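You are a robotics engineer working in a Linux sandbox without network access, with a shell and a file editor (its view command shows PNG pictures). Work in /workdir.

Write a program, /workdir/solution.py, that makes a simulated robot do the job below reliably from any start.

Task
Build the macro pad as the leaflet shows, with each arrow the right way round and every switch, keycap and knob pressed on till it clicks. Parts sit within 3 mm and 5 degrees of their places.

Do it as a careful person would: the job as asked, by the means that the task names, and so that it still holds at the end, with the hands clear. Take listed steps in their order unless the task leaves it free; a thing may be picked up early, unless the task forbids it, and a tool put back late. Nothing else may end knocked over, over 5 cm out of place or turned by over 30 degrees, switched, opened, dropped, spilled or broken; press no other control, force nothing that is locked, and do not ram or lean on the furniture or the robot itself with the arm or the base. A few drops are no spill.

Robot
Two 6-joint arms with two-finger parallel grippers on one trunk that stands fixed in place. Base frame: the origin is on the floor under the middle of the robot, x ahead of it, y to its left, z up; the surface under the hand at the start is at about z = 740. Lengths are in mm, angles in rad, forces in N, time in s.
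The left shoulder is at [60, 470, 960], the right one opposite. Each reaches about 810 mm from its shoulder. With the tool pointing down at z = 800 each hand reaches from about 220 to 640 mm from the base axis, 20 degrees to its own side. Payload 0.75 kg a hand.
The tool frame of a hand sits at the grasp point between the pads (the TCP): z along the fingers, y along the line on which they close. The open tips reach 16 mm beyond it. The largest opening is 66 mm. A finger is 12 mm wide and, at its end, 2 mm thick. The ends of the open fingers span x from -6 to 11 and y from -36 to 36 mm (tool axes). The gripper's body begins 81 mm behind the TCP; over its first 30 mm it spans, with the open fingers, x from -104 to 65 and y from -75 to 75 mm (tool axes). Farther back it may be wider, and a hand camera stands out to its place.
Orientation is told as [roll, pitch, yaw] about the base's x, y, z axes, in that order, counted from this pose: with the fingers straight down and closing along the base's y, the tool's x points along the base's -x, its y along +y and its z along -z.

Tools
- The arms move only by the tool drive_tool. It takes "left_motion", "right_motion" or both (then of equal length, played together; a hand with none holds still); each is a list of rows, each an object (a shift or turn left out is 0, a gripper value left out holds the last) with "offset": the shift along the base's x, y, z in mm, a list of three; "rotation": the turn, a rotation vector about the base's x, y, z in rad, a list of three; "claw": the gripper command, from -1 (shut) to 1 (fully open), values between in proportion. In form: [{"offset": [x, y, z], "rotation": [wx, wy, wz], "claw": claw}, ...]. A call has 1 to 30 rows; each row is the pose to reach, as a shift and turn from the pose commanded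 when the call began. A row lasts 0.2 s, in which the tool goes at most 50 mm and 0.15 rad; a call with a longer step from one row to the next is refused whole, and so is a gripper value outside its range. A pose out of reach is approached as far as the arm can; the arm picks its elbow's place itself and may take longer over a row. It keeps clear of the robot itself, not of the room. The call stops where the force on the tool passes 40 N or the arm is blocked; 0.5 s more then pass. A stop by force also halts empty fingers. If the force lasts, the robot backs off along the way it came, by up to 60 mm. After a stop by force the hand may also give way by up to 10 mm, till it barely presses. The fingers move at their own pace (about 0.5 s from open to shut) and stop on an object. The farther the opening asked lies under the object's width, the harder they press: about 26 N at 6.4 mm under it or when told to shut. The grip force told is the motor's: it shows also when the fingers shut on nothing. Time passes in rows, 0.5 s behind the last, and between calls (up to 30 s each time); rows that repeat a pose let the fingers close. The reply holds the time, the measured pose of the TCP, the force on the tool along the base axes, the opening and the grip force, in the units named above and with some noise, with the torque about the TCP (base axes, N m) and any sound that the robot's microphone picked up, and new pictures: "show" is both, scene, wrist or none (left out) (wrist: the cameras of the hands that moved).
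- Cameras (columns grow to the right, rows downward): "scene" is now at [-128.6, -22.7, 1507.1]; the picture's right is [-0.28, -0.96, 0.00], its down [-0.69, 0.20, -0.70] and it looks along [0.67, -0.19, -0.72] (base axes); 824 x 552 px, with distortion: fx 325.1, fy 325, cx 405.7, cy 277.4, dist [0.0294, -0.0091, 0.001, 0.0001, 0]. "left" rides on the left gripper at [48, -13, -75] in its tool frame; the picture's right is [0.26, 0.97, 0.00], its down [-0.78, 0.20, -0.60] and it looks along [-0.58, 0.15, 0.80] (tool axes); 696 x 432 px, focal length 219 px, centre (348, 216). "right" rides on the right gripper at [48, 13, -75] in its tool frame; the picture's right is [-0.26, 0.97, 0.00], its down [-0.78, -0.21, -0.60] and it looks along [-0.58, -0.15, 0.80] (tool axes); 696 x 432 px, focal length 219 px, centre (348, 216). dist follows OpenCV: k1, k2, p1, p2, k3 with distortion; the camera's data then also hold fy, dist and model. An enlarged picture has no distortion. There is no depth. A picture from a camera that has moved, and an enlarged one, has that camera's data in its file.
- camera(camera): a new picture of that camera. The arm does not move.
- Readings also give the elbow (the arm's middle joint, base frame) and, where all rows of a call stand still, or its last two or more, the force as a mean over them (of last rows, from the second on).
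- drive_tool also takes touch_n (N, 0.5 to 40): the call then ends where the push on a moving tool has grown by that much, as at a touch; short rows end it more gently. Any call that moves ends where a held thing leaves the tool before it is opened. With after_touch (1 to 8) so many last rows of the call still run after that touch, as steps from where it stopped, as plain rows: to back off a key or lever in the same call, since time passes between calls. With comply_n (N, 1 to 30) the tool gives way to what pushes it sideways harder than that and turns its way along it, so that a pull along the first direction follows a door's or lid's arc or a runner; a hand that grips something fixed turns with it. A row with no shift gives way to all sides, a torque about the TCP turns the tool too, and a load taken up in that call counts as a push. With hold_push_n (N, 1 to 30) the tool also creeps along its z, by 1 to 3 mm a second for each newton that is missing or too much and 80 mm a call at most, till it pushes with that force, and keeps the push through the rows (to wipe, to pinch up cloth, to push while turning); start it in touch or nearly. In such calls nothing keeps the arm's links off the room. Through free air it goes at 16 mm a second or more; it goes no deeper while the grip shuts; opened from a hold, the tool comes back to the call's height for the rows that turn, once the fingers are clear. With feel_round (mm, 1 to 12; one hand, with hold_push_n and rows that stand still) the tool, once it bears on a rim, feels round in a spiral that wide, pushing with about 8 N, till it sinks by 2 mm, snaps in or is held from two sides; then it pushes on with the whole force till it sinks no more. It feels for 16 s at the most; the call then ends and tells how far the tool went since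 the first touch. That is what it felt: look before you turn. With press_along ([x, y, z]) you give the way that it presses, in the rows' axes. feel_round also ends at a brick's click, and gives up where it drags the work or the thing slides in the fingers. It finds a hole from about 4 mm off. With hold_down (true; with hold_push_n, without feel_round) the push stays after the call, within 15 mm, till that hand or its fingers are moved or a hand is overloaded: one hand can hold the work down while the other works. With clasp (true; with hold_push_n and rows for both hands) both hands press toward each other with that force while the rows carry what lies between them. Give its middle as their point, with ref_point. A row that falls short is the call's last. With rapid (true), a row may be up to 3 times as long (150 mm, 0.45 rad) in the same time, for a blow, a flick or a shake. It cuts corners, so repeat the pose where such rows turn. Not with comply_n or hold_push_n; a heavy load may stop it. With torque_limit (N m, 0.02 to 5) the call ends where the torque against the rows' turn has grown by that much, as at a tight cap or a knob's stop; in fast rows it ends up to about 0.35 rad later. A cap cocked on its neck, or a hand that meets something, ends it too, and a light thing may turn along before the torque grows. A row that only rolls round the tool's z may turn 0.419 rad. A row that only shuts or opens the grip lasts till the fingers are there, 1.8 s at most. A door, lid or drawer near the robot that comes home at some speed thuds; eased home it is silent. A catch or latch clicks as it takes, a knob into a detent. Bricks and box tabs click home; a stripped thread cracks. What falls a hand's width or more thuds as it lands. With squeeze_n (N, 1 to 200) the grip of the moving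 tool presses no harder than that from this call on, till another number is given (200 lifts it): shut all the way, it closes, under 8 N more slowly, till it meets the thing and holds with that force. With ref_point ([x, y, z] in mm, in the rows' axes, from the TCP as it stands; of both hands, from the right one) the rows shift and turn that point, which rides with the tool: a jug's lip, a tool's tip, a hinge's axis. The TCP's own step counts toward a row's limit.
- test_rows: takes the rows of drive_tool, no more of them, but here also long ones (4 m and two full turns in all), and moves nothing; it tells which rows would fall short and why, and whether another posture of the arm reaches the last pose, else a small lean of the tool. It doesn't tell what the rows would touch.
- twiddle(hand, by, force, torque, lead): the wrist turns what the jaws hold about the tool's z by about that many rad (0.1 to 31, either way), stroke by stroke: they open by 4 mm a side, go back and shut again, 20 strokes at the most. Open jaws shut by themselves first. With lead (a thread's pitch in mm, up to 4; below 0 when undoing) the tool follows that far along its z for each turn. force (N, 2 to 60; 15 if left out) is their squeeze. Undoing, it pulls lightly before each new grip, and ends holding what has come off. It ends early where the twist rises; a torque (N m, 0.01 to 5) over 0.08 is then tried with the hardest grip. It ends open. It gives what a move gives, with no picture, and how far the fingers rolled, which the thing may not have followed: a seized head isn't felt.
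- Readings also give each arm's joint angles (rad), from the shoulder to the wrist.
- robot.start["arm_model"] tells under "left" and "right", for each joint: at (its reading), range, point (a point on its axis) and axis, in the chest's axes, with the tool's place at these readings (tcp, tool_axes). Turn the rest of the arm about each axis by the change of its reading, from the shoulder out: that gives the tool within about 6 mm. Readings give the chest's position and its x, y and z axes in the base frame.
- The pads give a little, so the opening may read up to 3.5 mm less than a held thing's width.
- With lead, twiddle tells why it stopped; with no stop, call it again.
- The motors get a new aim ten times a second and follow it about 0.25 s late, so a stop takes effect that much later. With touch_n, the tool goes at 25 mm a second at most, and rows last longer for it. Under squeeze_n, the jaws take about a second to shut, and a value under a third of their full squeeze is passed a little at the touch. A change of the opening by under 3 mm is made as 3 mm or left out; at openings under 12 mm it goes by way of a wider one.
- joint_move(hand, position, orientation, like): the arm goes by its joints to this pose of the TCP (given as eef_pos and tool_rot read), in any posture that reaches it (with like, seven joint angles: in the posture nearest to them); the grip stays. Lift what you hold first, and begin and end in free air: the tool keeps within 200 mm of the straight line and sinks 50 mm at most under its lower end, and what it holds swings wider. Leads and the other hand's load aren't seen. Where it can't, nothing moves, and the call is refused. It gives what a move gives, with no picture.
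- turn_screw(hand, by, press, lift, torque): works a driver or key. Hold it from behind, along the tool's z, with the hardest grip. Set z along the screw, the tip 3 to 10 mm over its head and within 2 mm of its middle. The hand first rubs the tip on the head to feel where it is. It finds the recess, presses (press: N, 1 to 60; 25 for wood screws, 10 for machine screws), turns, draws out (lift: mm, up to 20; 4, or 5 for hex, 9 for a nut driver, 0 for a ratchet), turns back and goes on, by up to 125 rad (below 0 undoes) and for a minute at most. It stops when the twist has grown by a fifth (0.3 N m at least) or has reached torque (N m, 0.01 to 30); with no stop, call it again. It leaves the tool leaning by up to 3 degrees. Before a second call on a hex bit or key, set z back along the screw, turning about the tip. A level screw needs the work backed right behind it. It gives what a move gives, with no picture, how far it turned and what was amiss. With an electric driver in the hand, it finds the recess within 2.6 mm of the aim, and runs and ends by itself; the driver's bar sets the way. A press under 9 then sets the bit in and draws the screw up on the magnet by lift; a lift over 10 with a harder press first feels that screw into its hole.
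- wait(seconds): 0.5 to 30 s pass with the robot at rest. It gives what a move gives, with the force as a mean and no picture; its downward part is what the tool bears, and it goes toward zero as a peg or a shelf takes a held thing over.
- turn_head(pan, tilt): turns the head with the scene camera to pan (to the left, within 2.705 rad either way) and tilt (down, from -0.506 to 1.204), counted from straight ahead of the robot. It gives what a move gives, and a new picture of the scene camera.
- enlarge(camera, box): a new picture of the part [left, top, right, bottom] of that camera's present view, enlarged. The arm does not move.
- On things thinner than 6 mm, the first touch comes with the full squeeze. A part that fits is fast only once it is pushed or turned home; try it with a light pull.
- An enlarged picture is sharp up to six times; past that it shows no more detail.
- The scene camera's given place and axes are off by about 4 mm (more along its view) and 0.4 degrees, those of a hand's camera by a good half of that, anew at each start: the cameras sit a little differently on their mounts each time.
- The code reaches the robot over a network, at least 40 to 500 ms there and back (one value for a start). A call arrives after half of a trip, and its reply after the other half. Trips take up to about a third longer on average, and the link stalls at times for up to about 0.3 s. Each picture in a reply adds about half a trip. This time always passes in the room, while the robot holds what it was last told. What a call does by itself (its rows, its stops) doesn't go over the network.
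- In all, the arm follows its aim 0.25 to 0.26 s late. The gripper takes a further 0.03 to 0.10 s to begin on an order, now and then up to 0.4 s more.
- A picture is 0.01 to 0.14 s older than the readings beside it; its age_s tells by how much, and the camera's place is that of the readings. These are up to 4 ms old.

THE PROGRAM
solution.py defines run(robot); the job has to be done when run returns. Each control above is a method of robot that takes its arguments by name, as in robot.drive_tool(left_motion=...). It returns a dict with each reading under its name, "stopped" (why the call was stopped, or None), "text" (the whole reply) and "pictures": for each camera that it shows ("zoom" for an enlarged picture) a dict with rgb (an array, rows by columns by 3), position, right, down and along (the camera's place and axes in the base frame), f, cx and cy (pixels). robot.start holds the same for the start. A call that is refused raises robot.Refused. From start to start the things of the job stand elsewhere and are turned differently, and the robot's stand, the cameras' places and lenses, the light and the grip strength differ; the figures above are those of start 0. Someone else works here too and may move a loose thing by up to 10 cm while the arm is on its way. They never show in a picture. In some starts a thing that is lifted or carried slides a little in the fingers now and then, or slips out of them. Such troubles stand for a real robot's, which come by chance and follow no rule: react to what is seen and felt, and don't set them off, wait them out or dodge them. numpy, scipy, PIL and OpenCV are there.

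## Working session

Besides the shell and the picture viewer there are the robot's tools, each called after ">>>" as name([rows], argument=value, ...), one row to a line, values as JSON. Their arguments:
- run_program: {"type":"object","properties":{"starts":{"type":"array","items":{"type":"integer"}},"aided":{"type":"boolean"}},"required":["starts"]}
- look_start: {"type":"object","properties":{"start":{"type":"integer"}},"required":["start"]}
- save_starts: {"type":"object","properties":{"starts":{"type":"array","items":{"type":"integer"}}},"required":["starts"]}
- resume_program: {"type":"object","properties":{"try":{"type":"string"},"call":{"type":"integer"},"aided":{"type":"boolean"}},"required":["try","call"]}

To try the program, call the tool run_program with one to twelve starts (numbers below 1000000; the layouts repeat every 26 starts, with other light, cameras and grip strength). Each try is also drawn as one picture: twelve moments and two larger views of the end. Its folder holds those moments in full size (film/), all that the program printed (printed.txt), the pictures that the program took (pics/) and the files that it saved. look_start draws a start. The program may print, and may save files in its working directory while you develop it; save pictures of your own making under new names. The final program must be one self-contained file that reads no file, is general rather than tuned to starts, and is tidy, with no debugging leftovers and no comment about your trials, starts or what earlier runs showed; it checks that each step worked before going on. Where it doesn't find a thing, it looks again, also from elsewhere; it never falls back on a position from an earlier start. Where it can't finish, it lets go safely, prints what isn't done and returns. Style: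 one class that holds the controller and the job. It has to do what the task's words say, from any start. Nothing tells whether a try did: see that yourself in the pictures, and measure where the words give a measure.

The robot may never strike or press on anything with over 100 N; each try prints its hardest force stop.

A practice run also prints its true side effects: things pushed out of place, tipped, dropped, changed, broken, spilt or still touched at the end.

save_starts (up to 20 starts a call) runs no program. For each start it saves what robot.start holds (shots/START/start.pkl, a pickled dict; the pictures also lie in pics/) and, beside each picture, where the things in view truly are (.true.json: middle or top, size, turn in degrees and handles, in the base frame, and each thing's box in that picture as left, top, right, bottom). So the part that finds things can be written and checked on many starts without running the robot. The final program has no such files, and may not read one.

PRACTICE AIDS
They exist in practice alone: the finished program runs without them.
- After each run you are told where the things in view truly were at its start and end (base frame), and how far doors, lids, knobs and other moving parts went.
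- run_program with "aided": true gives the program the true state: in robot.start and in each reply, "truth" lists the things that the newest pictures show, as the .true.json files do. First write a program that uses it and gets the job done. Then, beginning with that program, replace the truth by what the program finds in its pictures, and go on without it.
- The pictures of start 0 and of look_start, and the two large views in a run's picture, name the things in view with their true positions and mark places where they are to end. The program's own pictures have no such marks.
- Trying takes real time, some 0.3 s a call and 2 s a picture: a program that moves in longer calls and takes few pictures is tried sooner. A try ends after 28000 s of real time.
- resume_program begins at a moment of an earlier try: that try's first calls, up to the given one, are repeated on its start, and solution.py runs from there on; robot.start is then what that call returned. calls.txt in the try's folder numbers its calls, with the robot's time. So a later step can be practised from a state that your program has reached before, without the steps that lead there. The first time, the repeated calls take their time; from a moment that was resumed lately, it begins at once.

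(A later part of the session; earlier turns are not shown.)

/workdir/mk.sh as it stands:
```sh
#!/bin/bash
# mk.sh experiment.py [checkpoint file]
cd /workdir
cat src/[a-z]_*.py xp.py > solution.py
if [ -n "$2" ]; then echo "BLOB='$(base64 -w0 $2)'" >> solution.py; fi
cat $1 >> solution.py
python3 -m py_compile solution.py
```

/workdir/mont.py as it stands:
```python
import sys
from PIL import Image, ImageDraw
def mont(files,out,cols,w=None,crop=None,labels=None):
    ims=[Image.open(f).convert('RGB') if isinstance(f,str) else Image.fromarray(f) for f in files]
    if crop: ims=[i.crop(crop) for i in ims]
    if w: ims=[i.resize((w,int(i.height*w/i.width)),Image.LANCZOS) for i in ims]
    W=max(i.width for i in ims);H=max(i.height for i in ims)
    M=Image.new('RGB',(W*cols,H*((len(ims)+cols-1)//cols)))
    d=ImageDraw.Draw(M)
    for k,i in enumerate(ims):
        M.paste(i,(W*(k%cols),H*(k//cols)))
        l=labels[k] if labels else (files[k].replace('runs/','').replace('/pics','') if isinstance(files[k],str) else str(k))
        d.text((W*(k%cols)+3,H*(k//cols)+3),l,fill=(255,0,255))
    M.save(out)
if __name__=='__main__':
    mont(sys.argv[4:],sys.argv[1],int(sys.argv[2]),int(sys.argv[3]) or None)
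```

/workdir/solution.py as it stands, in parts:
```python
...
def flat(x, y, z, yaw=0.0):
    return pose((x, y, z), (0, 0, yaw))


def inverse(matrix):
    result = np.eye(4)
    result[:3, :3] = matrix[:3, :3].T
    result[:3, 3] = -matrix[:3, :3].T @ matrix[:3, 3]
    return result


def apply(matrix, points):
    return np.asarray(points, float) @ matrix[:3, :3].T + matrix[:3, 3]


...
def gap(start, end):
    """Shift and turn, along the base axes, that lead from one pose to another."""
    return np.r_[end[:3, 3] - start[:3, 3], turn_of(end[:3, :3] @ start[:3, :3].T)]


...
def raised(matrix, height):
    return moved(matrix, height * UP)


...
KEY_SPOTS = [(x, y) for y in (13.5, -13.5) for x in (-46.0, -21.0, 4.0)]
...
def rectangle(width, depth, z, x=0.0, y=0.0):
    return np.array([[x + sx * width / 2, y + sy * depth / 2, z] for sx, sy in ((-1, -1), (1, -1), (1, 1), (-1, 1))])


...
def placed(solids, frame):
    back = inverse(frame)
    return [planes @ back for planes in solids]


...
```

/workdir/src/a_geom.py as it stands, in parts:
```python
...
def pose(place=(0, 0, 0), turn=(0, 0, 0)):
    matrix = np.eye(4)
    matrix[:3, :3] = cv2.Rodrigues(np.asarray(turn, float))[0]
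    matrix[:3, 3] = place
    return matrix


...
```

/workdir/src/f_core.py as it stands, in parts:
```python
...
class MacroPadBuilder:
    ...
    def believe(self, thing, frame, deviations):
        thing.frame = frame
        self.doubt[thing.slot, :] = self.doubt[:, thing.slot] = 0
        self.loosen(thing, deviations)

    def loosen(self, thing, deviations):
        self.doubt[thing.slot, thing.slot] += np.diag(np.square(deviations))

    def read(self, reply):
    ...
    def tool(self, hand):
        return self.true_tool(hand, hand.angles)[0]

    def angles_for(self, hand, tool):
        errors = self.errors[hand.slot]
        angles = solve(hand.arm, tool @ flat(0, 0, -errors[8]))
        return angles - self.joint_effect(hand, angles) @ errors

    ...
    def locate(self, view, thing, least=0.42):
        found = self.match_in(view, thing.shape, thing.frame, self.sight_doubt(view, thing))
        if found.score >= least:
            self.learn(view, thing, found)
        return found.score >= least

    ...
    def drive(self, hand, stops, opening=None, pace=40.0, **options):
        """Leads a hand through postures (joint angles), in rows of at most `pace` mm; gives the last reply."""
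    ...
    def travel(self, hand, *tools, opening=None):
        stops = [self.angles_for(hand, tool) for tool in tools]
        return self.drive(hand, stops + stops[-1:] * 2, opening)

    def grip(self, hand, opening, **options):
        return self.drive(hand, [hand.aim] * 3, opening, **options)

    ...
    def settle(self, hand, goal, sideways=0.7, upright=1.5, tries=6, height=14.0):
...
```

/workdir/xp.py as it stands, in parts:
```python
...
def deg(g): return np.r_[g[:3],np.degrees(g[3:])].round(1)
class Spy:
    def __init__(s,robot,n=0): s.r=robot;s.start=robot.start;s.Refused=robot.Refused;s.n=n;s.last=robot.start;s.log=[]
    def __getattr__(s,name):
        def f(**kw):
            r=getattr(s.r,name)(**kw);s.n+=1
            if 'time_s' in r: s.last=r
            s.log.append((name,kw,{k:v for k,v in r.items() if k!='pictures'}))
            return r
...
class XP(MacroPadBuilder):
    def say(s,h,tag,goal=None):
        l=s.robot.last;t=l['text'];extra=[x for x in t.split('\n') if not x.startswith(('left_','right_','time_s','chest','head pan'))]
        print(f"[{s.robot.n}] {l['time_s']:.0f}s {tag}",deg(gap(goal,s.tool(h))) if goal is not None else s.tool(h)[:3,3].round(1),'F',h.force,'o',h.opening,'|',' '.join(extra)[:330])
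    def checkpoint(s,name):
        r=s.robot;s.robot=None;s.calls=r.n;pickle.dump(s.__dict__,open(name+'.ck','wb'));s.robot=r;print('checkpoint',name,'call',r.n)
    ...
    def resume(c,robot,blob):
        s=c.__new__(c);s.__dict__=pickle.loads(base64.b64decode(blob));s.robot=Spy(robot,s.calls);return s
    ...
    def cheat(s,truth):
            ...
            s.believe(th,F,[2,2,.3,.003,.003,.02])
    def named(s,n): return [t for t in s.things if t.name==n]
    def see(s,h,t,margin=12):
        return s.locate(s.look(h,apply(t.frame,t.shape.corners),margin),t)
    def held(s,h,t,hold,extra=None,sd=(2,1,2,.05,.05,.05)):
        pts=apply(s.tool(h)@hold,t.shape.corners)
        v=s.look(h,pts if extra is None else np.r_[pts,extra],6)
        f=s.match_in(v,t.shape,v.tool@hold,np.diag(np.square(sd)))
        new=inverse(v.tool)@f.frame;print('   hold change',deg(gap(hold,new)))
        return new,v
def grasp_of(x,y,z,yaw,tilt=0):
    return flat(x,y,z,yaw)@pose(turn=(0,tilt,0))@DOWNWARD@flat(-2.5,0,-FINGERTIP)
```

>>> run_program(starts=[7], aided=true)

```text
start 7: the program ran to its end; ended at 92 s after 53 calls; force stops 0; side effects: none; picture: runs/013_start7/film.png
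truly, at the start (base frame, mm): macro pad case middle [470.0, 109.0, 750.0], turned 170.0 degrees; keypad circuit board middle [338.0, 306.0, 749.0], turned 147.0 degrees; switch plate middle [328.0, 60.0, 756.0], turned -87.0 degrees; key switch middle [462.0, 190.0, 748.0], turned -84.0 degrees; red keycap middle [521.0, -12.0, 746.0], turned -81.0 degrees; key switch middle [382.0, 211.0, 748.0], turned -127.0 degrees; orange keycap middle [471.0, -13.0, 746.0], turned -30.0 degrees; key switch middle [438.0, 283.0, 748.0], turned -110.0 degrees; yellow keycap middle [415.0, -25.0, 746.0], turned -67.0 degrees; key switch middle [579.0, 239.0, 748.0], turned -78.0 degrees; green keycap middle [459.0, 29.0, 746.0], turned 129.0 degrees; key switch middle [488.0, 275.0, 748.0], turned -121.0 degrees; blue keycap middle [512.0, -97.0, 746.0], turned -91.0 degrees; key switch middle [478.0, 237.0, 748.0], turned -80.0 degrees; purple keycap middle [366.0, -108.0, 746.0], turned 160.0 degrees; gold knob middle [567.0, 296.0, 748.0], turned -112.0 degrees
truly, at the end (base frame, mm): macro pad case middle [469.0, 110.0, 750.0], turned 170.0 degrees; keypad circuit board middle [468.0, 108.0, 761.0], turned 170.0 degrees; switch plate middle [469.0, 107.0, 756.0], turned 170.0 degrees; key switch middle [462.0, 190.0, 748.0], turned -84.0 degrees; red keycap middle [521.0, -12.0, 746.0], turned -81.0 degrees; key switch middle [382.0, 211.0, 748.0], turned -127.0 degrees; orange keycap middle [471.0, -13.0, 746.0], turned -30.0 degrees; key switch middle [438.0, 283.0, 748.0], turned -110.0 degrees; yellow keycap middle [415.0, -25.0, 746.0], turned -67.0 degrees; key switch middle [579.0, 239.0, 748.0], turned -78.0 degrees; green keycap middle [459.0, 29.0, 746.0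], turned 129.0 degrees; key switch middle [488.0, 275.0, 748.0], turned -121.0 degrees; blue keycap middle [512.0, -97.0, 746.0], turned -91.0 degrees; key switch middle [478.0, 237.0, 748.0], turned -80.0 degrees; purple keycap middle [366.0, -108.0, 746.0], turned 160.0 degrees; gold knob middle [567.0, 296.0, 748.0], turned -112.0 degrees
o 63.8 | left joints allow a turn about the tool's z of: [3.491, -2.443]
   fit 31 0.53 515 [-0.8  0.7  0.1  1.1  0.7  0.5] sd [1.5 1.5 2.1 1.7 1.7 1.3]
   fit 31 0.71 638 [-0.2  0.1 -0.1  0.1  0.1  0.4] sd [2.  2.  0.5 0.3 0.3 1.2]
in case [ 0.7 -0.5  0.2 -0.9 -0.7  0. ]
checkpoint done_board call 31
roll 2.612322346678719 0.5508554926925417
[33] 59s above [ -0.9   4.8 -11.3   2.8   0.9  -0.4] F [ 1.5 -3.1 -1.1] o 63.8 | left joints allow a turn about the tool's z of: [5.585, -0.349]
   fit 34 0.85 558 [ 0.2 -3.1 -0.1  0.1  0.   0. ] sd [0.5 0.5 0.5 0.3 0.3 0.2]
[37] 67s near True [ 0.5 -0.8 13.9  0.3 -0.1  0.1] F [0.9 0.3 1.6] o 63.8 | left joints allow a turn about the tool's z of: [5.585, -0.349]
   fit 38 0.83 557 [-0.2 -0.  -0.1 -0.   0.1 -0. ] sd [0.5 0.5 0.4 0.3 0.3 0.2]
[39] 69s down [ 1.1  0.3 -0.6 -0.1  0.1  0.2] F [0.2 0.4 0. ] o 63.8 | left joints allow a turn about the tool's z of: [5.585, -0.349]
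[40] 71s gripped [ 1.3  0.5 -0.7  0.  -0.1 -0.1] F [-0.5  0.8  4.5] o 54.9 | left joints allow a turn about the tool's z of: [5.585, -0.349]
[41] 72s lifted [328.4  67.4 826.6] F [ 0.6  0.  -1.5] o 54.7 | left joints allow a turn about the tool's z of: [5.585, -0.349]
   fit 42 0.58 588 [ 1.2  2.2 -0.   0.2 -0.1 -0.2] sd [2.  1.  2.  2.9 2.9 2.9]
   hold change [-2.1 -1.3  0.1  0.1 -0.2  0.2]
hold vs plan [-1.6  0.  -0.6  0.  -0.2  0.1]
   fit 45 0.64 597 [-0.  -0.1 -0.   0.3 -0.   0. ] sd [2.  1.  2.  2.9 2.9 2.9]
   hold change [ 0.  -0.1  0.  -0.3  0.  -0. ]
   fit 45 0.73 71 [-0.   0.2 -0.1  0.   0.   0. ] sd [0.5 0.5 0.4 0.3 0.3 0.2]
[48] 86s over True [ 0.3 -0.2 21.3 -0.2 -0.1 -0. ] F [ 0.2 -0.9  1. ] o 54.7 | left joints allow a turn about the tool's z of: [3.491, -2.443]
checkpoint over_plate call 48
[49] 88s in [-0.   0.5 -1.1  0.  -0.3 -0.1] F [-2.8  1.3  5.3] o 54.7 | left joints allow a turn about the tool's z of: [3.491, -2.443]
   fit 50 0.86 587 [ 0.  -0.   0.1 -0.3  0.   0. ] sd [2.  1.  2.  2.9 2.9 2.9]
   hold change [-0.  -0.  -0.1  0.3 -0.  -0. ]
[51] 90s open [-0.1 -0.1 -0.6 -0.1 -0.3 -0.1] F [ 1.  -1.2 -0.7] o 63.8 | left joints allow a turn about the tool's z of: [3.491, -2.443]
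[52] 92s up [464.7 111.7 823.6] F [ 0.9 -0.8 -1.4] o 63.8 | left joints allow a turn about the tool's z of: [3.491, -2.443]
   fit 53 0.87 494 [ 0.3  0.4 -0.2 -0.2 -0.2  0.1] sd [1.3 1.3 2.1 1.7 1.7 1.3]
   fit 53 0.68 587 [ 0.2  0.3  0.  -0.1 -0.2 -0. ] sd [2.1 2.  0.4 0.3 0.3 1.2]
in case [-0.1 -0.1 -0.2  0.1  0.1  0.1]
checkpoint done_plate call 53
```

```bash
cd /workdir && sed -i "s/'chest','head pan'/'chest','head pan','left joints','right joints'/" xp.py && head -32 runs/013_start7/printed.txt | cut -c1-150; ls runs/013_start7; cat runs/013_start7/calls.txt | head -20; python3 mont.py tmp/a.png 3 560 $(ls runs/013_start7/fit_*.jpg | tail -12)
```

```text
True [ 1.31 -0.04  2.53]
   fit 5 0.82 483 [ 0.9 -1.3  0.7 -0.4 -0.3  0.2] sd [13.8 15.  12.4  2.7  2.4  4.3]
[ 0.    0.12 -0.11 -0.01  0.41 -0.16 -0.03  0.02] -0.01472433157215626
   fit 7 0.73 661 [-2.4 -0.2  0.5  0.1  0.4 -0.5] sd [2.9 2.9 1.  0.5 0.7 1.6]
[-0.02 -0.03  0.03 -0.15  0.05  0.08 -0.13 -0.01] -0.08013346566582809
   fit 9 0.72 498 [ 0.6  0.4 -1.5 -0.1 -0.1 -0.1] sd [2.8 2.5 1.2 0.4 0.5 1.4]
[ 0.02 -0.21 -0.19 -0.18  0.27  0.17 -0.45 -0.01] -0.5484955749445067
[10] 17s above [ 0.6 -0.1  4.6 -0.5 -0.2 -0.1] F [ 0.8 -0.9  1.6] o 65.9 | left joints allow a turn about the tool's z of: [2.967, -3.142]
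   fit 11 0.72 576 [-0.2 -0.1 -0.1 -0.1  0.  -0. ] sd [0.6 0.6 0.6 0.4 0.4 0.2]
[13] 22s near True [-0.4  0.3 13.7 -0.1 -0.  -0.5] F [-0.9  0.8  1.2] o 65.9 | left joints allow a turn about the tool's z of: [2.967, -3.142]
   fit 14 0.71 596 [-0.3  0.   0.1 -0.1  0.   0. ] sd [0.6 0.6 0.6 0.3 0.3 0.2]
[15] 25s down [-3.9  0.   0.8  0.2  0.7  1.6] F [-12.8   5.7  24.3] o 65.5 | left joints allow a turn about the tool's z of: [2.967, -3.142]
[16] 27s gripped [1.3 2.5 0.7 0.  0.2 1.8] F [-8.5  5.5 23.4] o 54.9 | left joints allow a turn about the tool's z of: [2.967, -3.142]
[17] 28s lifted [337.  309.3 821.7] F [ 1.6 -0.9 -2.3] o 54.9 | left joints allow a turn about the tool's z of: [2.967, -2.967]
   fit 18 0.67 641 [ 4.3  0.6  0.4 -0.1 -0.1  0.6] sd [2.  1.  2.  2.9 2.9 2.9]
   hold change [-3.3  2.8 -0.5  0.1 -0.2 -0.6]
hold vs plan [-3.6  0.1  0.3 -0.  -0.3  1.2]
   fit 20 0.68 642 [-0.  -0.   0.  -0.5  0.2 -0. ] sd [2.  1.  2.  2.9 2.9 2.9]
   hold change [ 0.  -0.  -0.   0.6  0.1  0. ]
   fit 20 0.71 107 [-0.4  0.3  0.1 -0.   0.   0.1] sd [0.5 0.5 0.5 0.3 0.3 0.2]
[26] 47s over False [-0.7  1.8 11.5  0.3  0.1 -0.1] F [-2.4  1.   0.2] o 54.9 | left joints allow a turn about the tool's z of: [3.491, -2.443]
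checkpoint over_board call 26
[27] 49s in [ 0.2 -0.  -1.1  0.1 -0.1 -0.1] F [-3.6  2.6  4. ] o 54.9 | left joints allow a turn about the tool's z of: [3.491, -2.443]
   fit 28 0.49 635 [-0.4  0.1  1.1  1.6  0.5  0.5] sd [2.  1.  2.  2.9 2.9 2.9]
   hold change [ 0.4  0.  -1.1 -1.5  0.7 -0.5]
[29] 52s open [ 0.2 -0.3 -0.3  0.   0.1 -0.2] F [ 1.8 -2.5 -0.7] o 63.8 | left joints allow a turn about the tool's z of: [3.491, -2.443]
[30] 53s up [462.3 112.7 819.6] F [-0.4 -1.1 -1. ] o 63.8 | left joints allow a turn about the tool's z of: [3.491, -2.443]
   fit 31 0.53 515 [-0.8  0.7  0.1  1.1  0.7  0.5] sd [1.5 1.5 2.1 1.7 1.7 1.3]
   fit 31 0.71 638 [-0.2  0.1 -0.1  0.1  0.1  0.4] sd [2.  2.  0.5 0.3 0.3 1.2]
in case [ 0.7 -0.5  0.2 -0.9 -0.7  0. ]
checkpoint done_board call 31
roll 2.612322346678719 0.5508554926925417
calls.txt
done_board.ck
done_plate.ck
film
film.png
fit_0005_1.jpg
fit_0007_2.jpg
fit_0009_3.jpg
fit_0011_4.jpg
fit_0014_5.jpg
fit_0018_6.jpg
fit_0020_7.jpg
fit_0020_8.jpg
fit_0028_9.jpg
fit_0031_0.jpg
fit_0031_1.jpg
fit_0034_2.jpg
fit_0038_3.jpg
fit_0042_4.jpg
fit_0045_5.jpg
fit_0045_6.jpg
fit_0050_7.jpg
fit_0053_8.jpg
fit_0053_9.jpg
over_board.ck
over_plate.ck
pics
printed.txt
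solution.py
1 3.5 s drive_tool
2 5.8 s drive_tool
3 6.0 s enlarge
4 8.3 s drive_tool
5 8.4 s enlarge
6 11.9 s drive_tool
7 12.2 s enlarge
8 15.1 s drive_tool
9 15.3 s enlarge
10 17.3 s drive_tool
11 17.5 s enlarge
12 20.0 s drive_tool
13 22.3 s drive_tool
14 22.6 s enlarge
15 25.0 s drive_tool
16 26.6 s drive_tool
17 28.1 s drive_tool
18 28.3 s enlarge
19 31.6 s drive_tool
20 31.8 s enlarge
```

View /workdir/tmp/a.png

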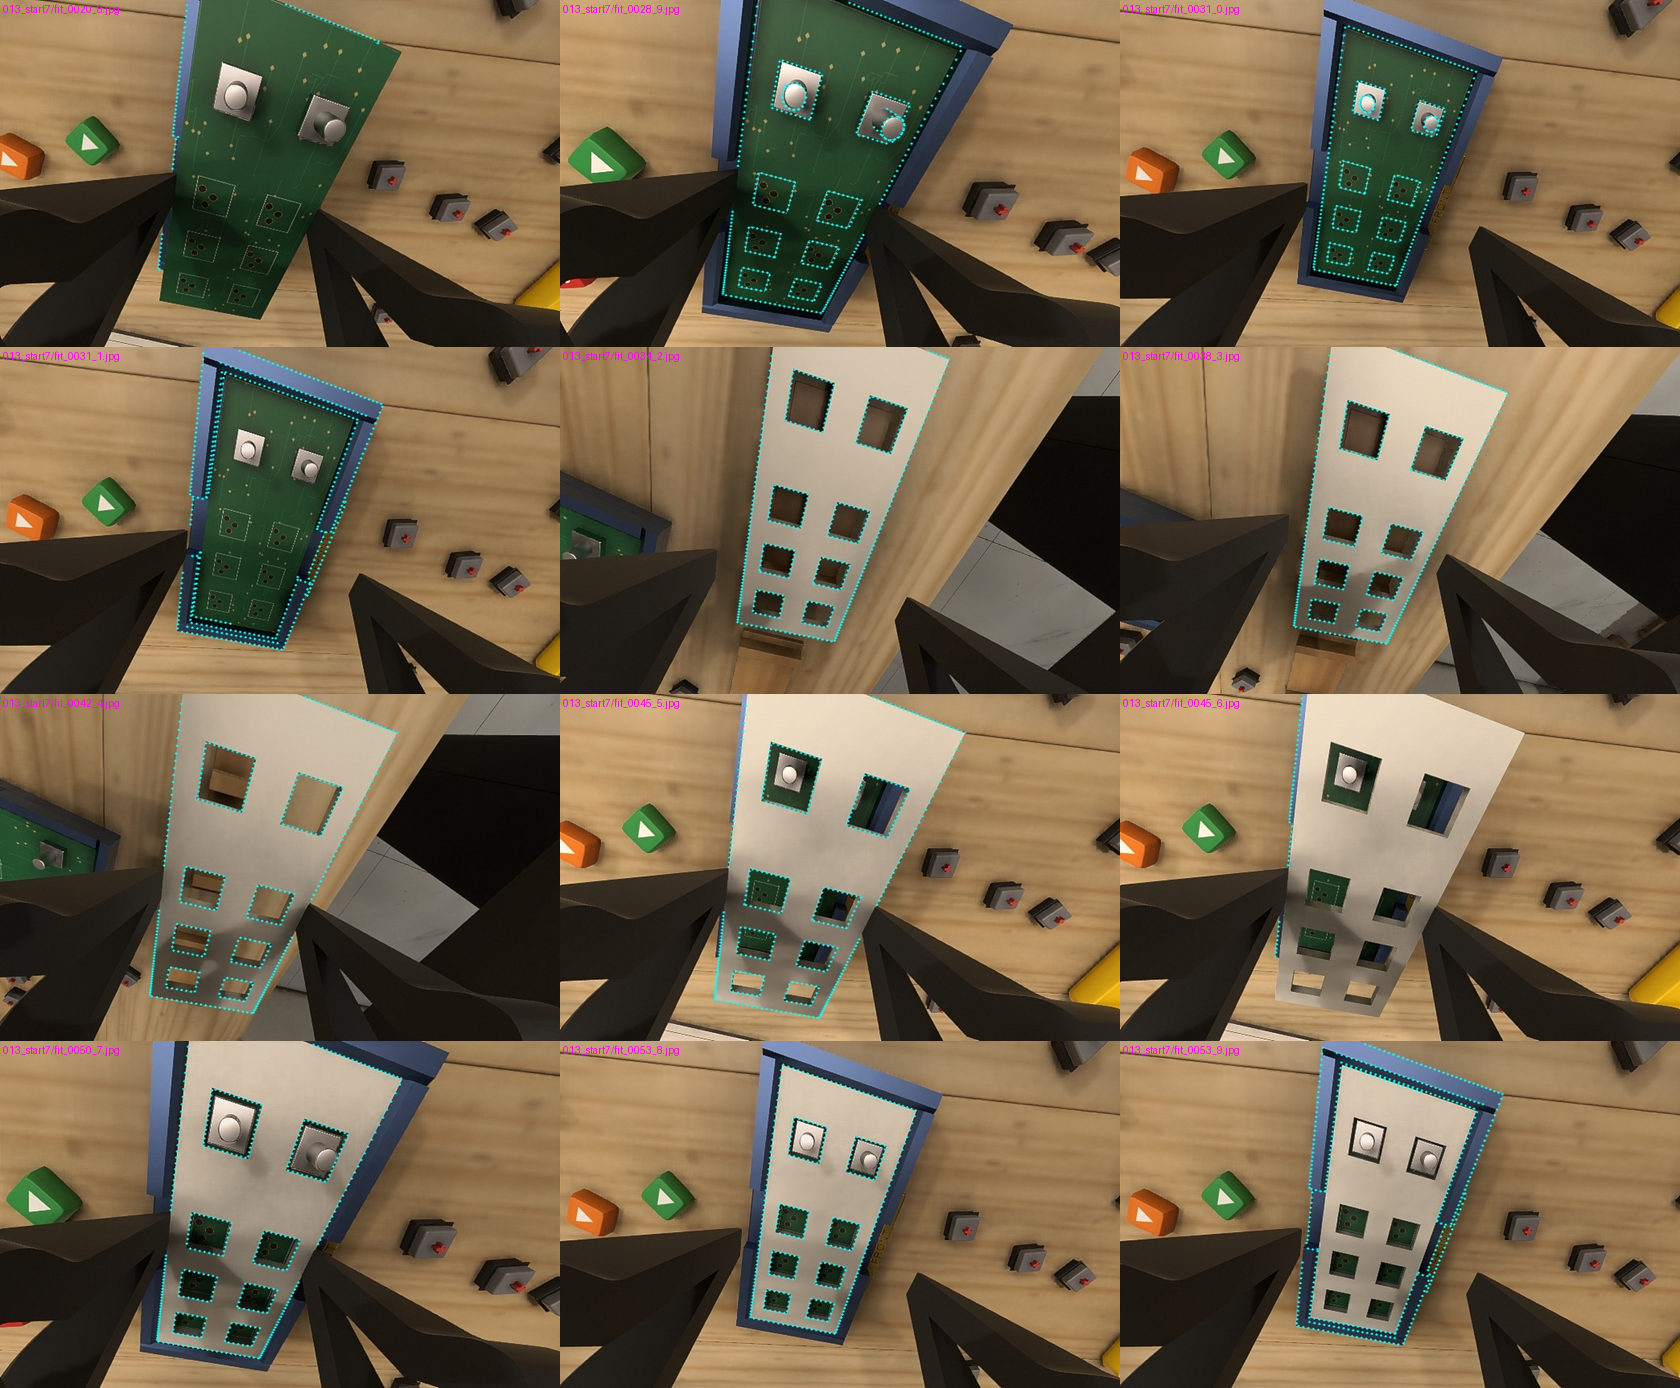

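```bash
cd /workdir
python3 - <<'EOF'
s=open('xp.py').read()
s=s.replace("r=getattr(s.r,name)(**kw);s.n+=1","t=time.time();r=getattr(s.r,name)(**kw);s.n+=1;s.t.setdefault(name,[]).append(time.time()-t)")
s=s.replace("s.last=robot.start;s.log=[]","s.last=robot.start;s.log=[];s.t={};s.t0=time.time()")
s=s.replace("    def named(","    def times(s): print('real',round(time.time()-s.robot.t0),{k:(len(v),round(sum(v),1),round(max(v),1)) for k,v in s.robot.t.items()})\n    def named(")
open('xp.py','w').write(s)
EOF
cat > e6.py <<'EOF'
def pick(s,h,t,G,opening):
    s.travel(h,raised(s.tool(h),20),raised(t.frame@G,70),raised(t.frame@G,25),opening=opening)
    s.see(h,t)
    ok=s.settle(h,t.frame@G,1.2,1);s.say(h,f'at {ok}',t.frame@G)
    s.grip(h,0);s.say(h,'gripped',t.frame@G)
    hold=inverse(s.tool(h))@t.frame
    s.travel(h,raised(s.tool(h),50))
    hold,_=s.held(h,t,hold);print('hold vs plan',deg(gap(inverse(G),hold)))
    return hold
def run(robot):
    s=XP.resume(robot,BLOB);L,R=s.hands
    case,board,plate=[s.named(n)[0] for n in('case','board','plate')]
    t=s.named('switch')[0]
    G=grasp_of(0,0,7.,np.pi/2)
    hold=pick(s,L,t,G,32)
    goal=lambda:plate.frame@flat(*KEY_SPOTS[4],0,np.pi/2)@inverse(hold)
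    s.travel(L,raised(goal(),50),raised(goal(),16))
    hold,v=s.held(L,t,hold,apply(plate.frame,rectangle(70,56,5,-21)));v.screens+=placed(t.shape.solids,v.tool@hold)
    s.locate(v,plate)
    ok=s.settle(L,raised(goal(),10),.6,1.5);s.say(L,f'over {ok}',goal())
    s.checkpoint('over_switch');s.t=t
    d=s.angles_for(L,raised(goal(),-5))-s.angles_for(L,s.tool(L))
    s.drive(L,[L.aim+d],pace=3,touch_n=4);s.say(L,'touch',goal())
    s.held(L,t,hold)
    s.drive(L,[L.aim]*3,hold_push_n=15,feel_round=3);s.say(L,'feel',goal())
    s.held(L,t,hold)
    s.drive(L,[L.aim]*8,hold_push_n=25);s.say(L,'push',goal())
    s.held(L,t,hold)
    s.grip(L,22);s.say(L,'open',goal())
    s.travel(L,raised(s.tool(L),30),opening=None);s.grip(L,40)
    s.believe(t,plate.frame@flat(*KEY_SPOTS[4],0),[1,1,2,.03,.03,.02]);s.loosen(plate,[2,2,0,0,0,.02])
    s.see(L,t);s.see(L,plate);print('in plate',deg(gap(flat(*KEY_SPOTS[4],0),inverse(plate.frame)@t.frame)))
    s.checkpoint('done_switch')
    s.times()
EOF
./mk.sh e6.py runs/013_start7/done_plate.ck
```

```text
(no output)
```

>>> resume_program(try="013_start7", call=53, aided=true)

```text
start 7: the program ran to its end; ended at 130 s after 24 calls; force stops 0; side effects: none; picture: runs/014_start7/film.png
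truly, at the start (base frame, mm): macro pad case middle [470.0, 109.0, 750.0], turned 170.0 degrees; keypad circuit board middle [338.0, 306.0, 749.0], turned 147.0 degrees; switch plate middle [328.0, 60.0, 756.0], turned -87.0 degrees; key switch middle [462.0, 190.0, 748.0], turned -84.0 degrees; red keycap middle [521.0, -12.0, 746.0], turned -81.0 degrees; key switch middle [382.0, 211.0, 748.0], turned -127.0 degrees; orange keycap middle [471.0, -13.0, 746.0], turned -30.0 degrees; key switch middle [438.0, 283.0, 748.0], turned -110.0 degrees; yellow keycap middle [415.0, -25.0, 746.0], turned -67.0 degrees; key switch middle [579.0, 239.0, 748.0], turned -78.0 degrees; green keycap middle [459.0, 29.0, 746.0], turned 129.0 degrees; key switch middle [488.0, 275.0, 748.0], turned -121.0 degrees; blue keycap middle [512.0, -97.0, 746.0], turned -91.0 degrees; key switch middle [478.0, 237.0, 748.0], turned -80.0 degrees; purple keycap middle [366.0, -108.0, 746.0], turned 160.0 degrees; gold knob middle [567.0, 296.0, 748.0], turned -112.0 degrees
truly, at the end (base frame, mm): macro pad case middle [469.0, 110.0, 750.0], turned 170.0 degrees; keypad circuit board middle [469.0, 107.0, 761.0], turned 170.0 degrees; switch plate middle [469.0, 107.0, 756.0], turned 170.0 degrees; key switch middle [492.0, 117.0, 762.0], turned -100.0 degrees; red keycap middle [521.0, -12.0, 746.0], turned -81.0 degrees; key switch middle [382.0, 211.0, 748.0], turned -127.0 degrees; orange keycap middle [471.0, -13.0, 746.0], turned -30.0 degrees; key switch middle [438.0, 283.0, 748.0], turned -110.0 degrees; yellow keycap middle [415.0, -25.0, 746.0], turned -67.0 degrees; key switch middle [579.0, 239.0, 748.0], turned -78.0 degrees; green keycap middle [459.0, 29.0, 746.0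], turned 129.0 degrees; key switch middle [488.0, 275.0, 748.0], turned -121.0 degrees; blue keycap middle [512.0, -97.0, 746.0], turned -91.0 degrees; key switch middle [478.0, 237.0, 748.0], turned -80.0 degrees; purple keycap middle [366.0, -108.0, 746.0], turned 160.0 degrees; gold knob middle [567.0, 296.0, 748.0], turned -112.0 degrees
   fit 55 0.66 353 [-0.2 -0.9 -0.8 -0.2 -0.1 -0.2] sd [2.1 2.1 0.5 0.3 0.3 1.3]
[57] 100s at True [ 0.2 -0.   0.4 -0.1 -0.3  0.1] F [-2.2  1.3  1.1] o 31.8 | 
[58] 101s gripped [ 1.5 -0.1 -0.1 -0.2 -0.4  0. ] F [-2.7  1.9  0.6] o 12.0 | 
   fit 60 0.57 272 [ 2.1  0.3 -1.7 -0.1  0.9  0. ] sd [2.  1.  2.  2.9 2.9 2.9]
   hold change [-2.2  0.   1.7  0.   0.9 -0. ]
hold vs plan [-0.5  0.4  1.5 -0.2  1.2  0. ]
   fit 62 0.66 104 [ 0.8  0.2 -1.4  0.3 -0.5  0.3] sd [2.  1.  2.  2.9 2.9 2.9]
   hold change [-0.8  0.4  1.5 -0.4 -0.5 -0.3]
   fit 62 0.85 486 [ 0.1  0.2 -0.7 -0.2 -0.1 -0. ] sd [0.5 0.6 0.5 0.7 0.5 0.2]
[66] 116s over True [ 0.3  0.4  8.5  0.  -0.   0.1] F [ 0.8 -0.1  1.1] o 12.0 | 
checkpoint over_switch call 66
[67] 117s touch [0.  0.8 2.6 0.2 0.1 0. ] F [-2.4  3.4 -0.3] o 12.0 | stopped in row 5 (left hand): the force on the tool changed by as much as was asked; the commanded pose now lies on the row's line, as far along as the tool got
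   fit 68 0.55 270 [-0.8 -0.2  1.2 -0.5  1.  -0.3] sd [2.  1.  2.  2.9 2.9 2.9]
   hold change [ 0.7 -0.4 -1.2  0.7  0.9  0.3]
[69] 121s feel [ 2.3 -0.7 -3.5 -0.3 -0.4 -0.1] F [ 1.5 -1.3  6. ] o 12.0 | the left tool went since the first touch: [-0.3, 0.2, -1.1] heard: snap stopped in row 3 (left hand): it sank and bears again, or is held from two sides; the commanded pose is now the measured one
   fit 70 0.53 256 [ 1.4  0.1 -1.5 -0.  -2.2  0.1] sd [2.  1.  2.  2.9 2.9 2.9]
   hold change [-1.3  0.4  1.5 -0.3 -2.2 -0. ]
[71] 124s push [ 3.  -1.1 -4.  -0.5 -0.6 -0.1] F [-15.8  12.2  27.3] o 12.0 | 
   fit 72 0.57 252 [ 1.6 -0.2 -1.7 -0.9 -3.6 -0.4] sd [2.  1.  2.  2.9 2.9 2.9]
   hold change [-1.6  0.2  1.7  0.2 -3.7  0.5]
[73] 127s open [ 2.  -1.8 -3.7 -0.6 -0.6 -0.2] F [ 1.2 -0.4  1.2] o 22.0 | 
   fit 76 0.56 346 [ 0.5  0.3 -0.4  0.2  0.3 -0.1] sd [1.2 1.2 2.1 1.7 1.7 1.2]
   fit 77 0.83 492 [ 0.  -0.1 -0.   0.   0.  -0.3] sd [2.  2.  0.4 0.5 0.3 1.2]
in plate [-0.4 -0.5 -0.4 -0.1 -0.3  0.3]
checkpoint done_switch call 77
real 87 {'drive_tool': (16, 72.4, 8.4), 'enlarge': (8, 13.4, 2.3)}
```

```bash
cd /workdir
python3 mont.py tmp/a.png 3 560 $(ls runs/014_start7/fit_*.jpg | tail -9); cat > solution.py <<'EOF'
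import time
def run(robot):
    t=time.time();print('t0',round(t%1000,1))
    robot.wait(seconds=6);print('wait6',round(time.time()-t,1));t=time.time()
    robot.drive_tool(left_motion=[{'offset':[0,0,2*k]} for k in range(28)]);print('drive6',round(time.time()-t,1),'end',round(time.time()%1000,1))
EOF
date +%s | cut -c8-; nproc; top -bn1 | head -15
```

```text
788
2
top - 02:29:49 up  1:01,  0 users,  load average: 0.00, 0.01, 0.00
Tasks: 78 total, 1 running, 77 sleep, 0 d-sleep, 0 stopped, 0 zombie
%Cpu(s):  0.0 us,  0.0 sy,  0.0 ni, 93.2 id,  2.3 wa,  0.0 hi,  0.0 si,  4.5 st 
MiB Mem :   3984.7 total,   3788.0 free,    265.8 used,    106.9 buff/cache     
MiB Swap:      0.0 total,      0.0 free,      0.0 used.   3718.9 avail Mem 

  PID USER      PR  NI    VIRT    RES    SHR S  %CPU  %MEM     TIME+ COMMAND
    1 root      10 -10   64848  12864   9928 S   0.0   0.3   0:10.41 process_a+
    2 root      20   0       0      0      0 S   0.0   0.0   0:00.00 kthreadd
    3 root      20   0       0      0      0 S   0.0   0.0   0:00.00 pool_work+
    4 root       0 -20       0      0      0 I   0.0   0.0   0:00.00 kworker/R+
    5 root       0 -20       0      0      0 I   0.0   0.0   0:00.00 kworker/R+
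    6 root       0 -20       0      0      0 I   0.0   0.0   0:00.00 kworker/R+
    7 root       0 -20       0      0      0 I   0.0   0.0   0:00.00 kworker/R+
    8 root       0 -20       0      0      0 I   0.0   0.0   0:00.00 kworker/R+
```

>>> run_program(starts=[7,10,12], aided=true)

```text
start 7: the program ran to its end; ended at 13 s after 2 calls; force stops 0; side effects: none; picture: runs/015_start7/film.png
truly, at the start (base frame, mm): macro pad case middle [470.0, 109.0, 750.0], turned 170.0 degrees; keypad circuit board middle [338.0, 306.0, 749.0], turned 147.0 degrees; switch plate middle [328.0, 60.0, 756.0], turned -87.0 degrees; key switch middle [462.0, 190.0, 748.0], turned -84.0 degrees; red keycap middle [521.0, -12.0, 746.0], turned -81.0 degrees; key switch middle [382.0, 211.0, 748.0], turned -127.0 degrees; orange keycap middle [471.0, -13.0, 746.0], turned -30.0 degrees; key switch middle [438.0, 283.0, 748.0], turned -110.0 degrees; yellow keycap middle [415.0, -25.0, 746.0], turned -67.0 degrees; key switch middle [579.0, 239.0, 748.0], turned -78.0 degrees; green keycap middle [459.0, 29.0, 746.0], turned 129.0 degrees; key switch middle [488.0, 275.0, 748.0], turned -121.0 degrees; blue keycap middle [512.0, -97.0, 746.0], turned -91.0 degrees; key switch middle [478.0, 237.0, 748.0], turned -80.0 degrees; purple keycap middle [366.0, -108.0, 746.0], turned 160.0 degrees; gold knob middle [567.0, 296.0, 748.0], turned -112.0 degrees
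truly, at the end (base frame, mm): macro pad case middle [470.0, 109.0, 750.0], turned 170.0 degrees; keypad circuit board middle [338.0, 306.0, 749.0], turned 147.0 degrees; switch plate middle [328.0, 60.0, 756.0], turned -87.0 degrees; key switch middle [462.0, 190.0, 748.0], turned -84.0 degrees; red keycap middle [521.0, -12.0, 746.0], turned -81.0 degrees; key switch middle [382.0, 211.0, 748.0], turned -127.0 degrees; orange keycap middle [471.0, -13.0, 746.0], turned -30.0 degrees; key switch middle [438.0, 283.0, 748.0], turned -110.0 degrees; yellow keycap middle [415.0, -25.0, 746.0], turned -67.0 degrees; key switch middle [579.0, 239.0, 748.0], turned -78.0 degrees; green keycap middle [459.0, 29.0, 746.0], turned 129.0 degrees; key switch middle [488.0, 275.0, 748.0], turned -121.0 degrees; blue keycap middle [512.0, -97.0, 746.0], turned -91.0 degrees; key switch middle [478.0, 237.0, 748.0], turned -80.0 degrees; purple keycap middle [366.0, -108.0, 746.0], turned 160.0 degrees; gold knob middle [567.0, 296.0, 748.0], turned -112.0 degrees
t0 829.9
wait6 7.0
drive6 8.7 end 845.7

start 10: the program ran to its end; ended at 13 s after 2 calls; force stops 0; side effects: none; picture: runs/015_start10/film.png
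truly, at the start (base frame, mm): macro pad case middle [460.0, 56.0, 750.0], turned -85.0 degrees; keypad circuit board middle [586.0, 59.0, 749.0], turned -104.0 degrees; switch plate middle [297.0, -69.0, 756.0], turned -96.0 degrees; key switch middle [410.0, 241.0, 748.0], turned -128.0 degrees; red keycap middle [520.0, -107.0, 746.0], turned -96.0 degrees; key switch middle [329.0, 50.0, 748.0], turned -96.0 degrees; orange keycap middle [473.0, -72.0, 746.0], turned 39.0 degrees; key switch middle [412.0, 180.0, 748.0], turned -95.0 degrees; yellow keycap middle [448.0, -179.0, 746.0], turned 1.0 degrees; key switch middle [469.0, 225.0, 748.0], turned -103.0 degrees; green keycap middle [385.0, -82.0, 746.0], turned -8.0 degrees; key switch middle [539.0, 224.0, 748.0], turned -104.0 degrees; blue keycap middle [510.0, -150.0, 746.0], turned -47.0 degrees; key switch middle [545.0, 172.0, 748.0], turned -87.0 degrees; purple keycap middle [458.0, -130.0, 746.0], turned -94.0 degrees; gold knob middle [593.0, 190.0, 748.0], turned 55.0 degrees
truly, at the end (base frame, mm): macro pad case middle [460.0, 56.0, 750.0], turned -85.0 degrees; keypad circuit board middle [586.0, 59.0, 749.0], turned -104.0 degrees; switch plate middle [297.0, -69.0, 756.0], turned -96.0 degrees; key switch middle [410.0, 241.0, 748.0], turned -128.0 degrees; red keycap middle [520.0, -107.0, 746.0], turned -96.0 degrees; key switch middle [329.0, 50.0, 748.0], turned -96.0 degrees; orange keycap middle [473.0, -72.0, 746.0], turned 39.0 degrees; key switch middle [412.0, 180.0, 748.0], turned -95.0 degrees; yellow keycap middle [448.0, -179.0, 746.0], turned 1.0 degrees; key switch middle [469.0, 225.0, 748.0], turned -103.0 degrees; green keycap middle [385.0, -82.0, 746.0],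 turned -8.0 degrees; key switch middle [539.0, 224.0, 748.0], turned -104.0 degrees; blue keycap middle [510.0, -150.0, 746.0], turned -47.0 degrees; key switch middle [545.0, 172.0, 748.0], turned -87.0 degrees; purple keycap middle [458.0, -130.0, 746.0], turned -94.0 degrees; gold knob middle [593.0, 190.0, 748.0], turned 55.0 degrees
t0 827.8
wait6 7.2
drive6 8.1 end 843.1

start 12: the program ran to its end; ended at 13 s after 2 calls; force stops 0; side effects: none; picture: runs/015_start12/film.png
truly, at the start (base frame, mm): macro pad case middle [535.0, 1.0, 750.0], turned -170.0 degrees; keypad circuit board middle [414.0, 39.0, 749.0], turned 91.0 degrees; switch plate middle [306.0, -40.0, 756.0], turned -93.0 degrees; key switch middle [349.0, 262.0, 748.0], turned -74.0 degrees; red keycap middle [538.0, -97.0, 746.0], turned -98.0 degrees; key switch middle [451.0, 95.0, 748.0], turned -93.0 degrees; orange keycap middle [424.0, -92.0, 746.0], turned 130.0 degrees; key switch middle [451.0, 136.0, 748.0], turned -69.0 degrees; yellow keycap middle [609.0, -119.0, 746.0], turned 37.0 degrees; key switch middle [610.0, 171.0, 748.0], turned -56.0 degrees; green keycap middle [466.0, -92.0, 746.0], turned 124.0 degrees; key switch middle [446.0, 265.0, 748.0], turned -116.0 degrees; blue keycap middle [369.0, -81.0, 746.0], turned -116.0 degrees; key switch middle [487.0, 130.0, 748.0], turned -122.0 degrees; purple keycap middle [387.0, -118.0, 746.0], turned 88.0 degrees; gold knob middle [624.0, 241.0, 748.0], turned -22.0 degrees
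truly, at the end (base frame, mm): macro pad case middle [535.0, 1.0, 750.0], turned -170.0 degrees; keypad circuit board middle [414.0, 39.0, 749.0], turned 91.0 degrees; switch plate middle [306.0, -40.0, 756.0], turned -93.0 degrees; key switch middle [349.0, 262.0, 748.0], turned -74.0 degrees; red keycap middle [538.0, -97.0, 746.0], turned -98.0 degrees; key switch middle [451.0, 95.0, 748.0], turned -93.0 degrees; orange keycap middle [424.0, -92.0, 746.0], turned 130.0 degrees; key switch middle [451.0, 136.0, 748.0], turned -69.0 degrees; yellow keycap middle [609.0, -119.0, 746.0], turned 37.0 degrees; key switch middle [610.0, 171.0, 748.0], turned -56.0 degrees; green keycap middle [466.0, -92.0, 746.0], turned 124.0 degrees; key switch middle [446.0, 265.0, 748.0], turned -116.0 degrees; blue keycap middle [369.0, -81.0, 746.0], turned -116.0 degrees; key switch middle [487.0, 130.0, 748.0], turned -122.0 degrees; purple keycap middle [387.0, -118.0, 746.0], turned 88.0 degrees; gold knob middle [624.0, 241.0, 748.0], turned -22.0 degrees
t0 831.2
wait6 6.9
drive6 9.8 end 847.9
```

```bash
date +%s | cut -c8-
```

```text
861
```

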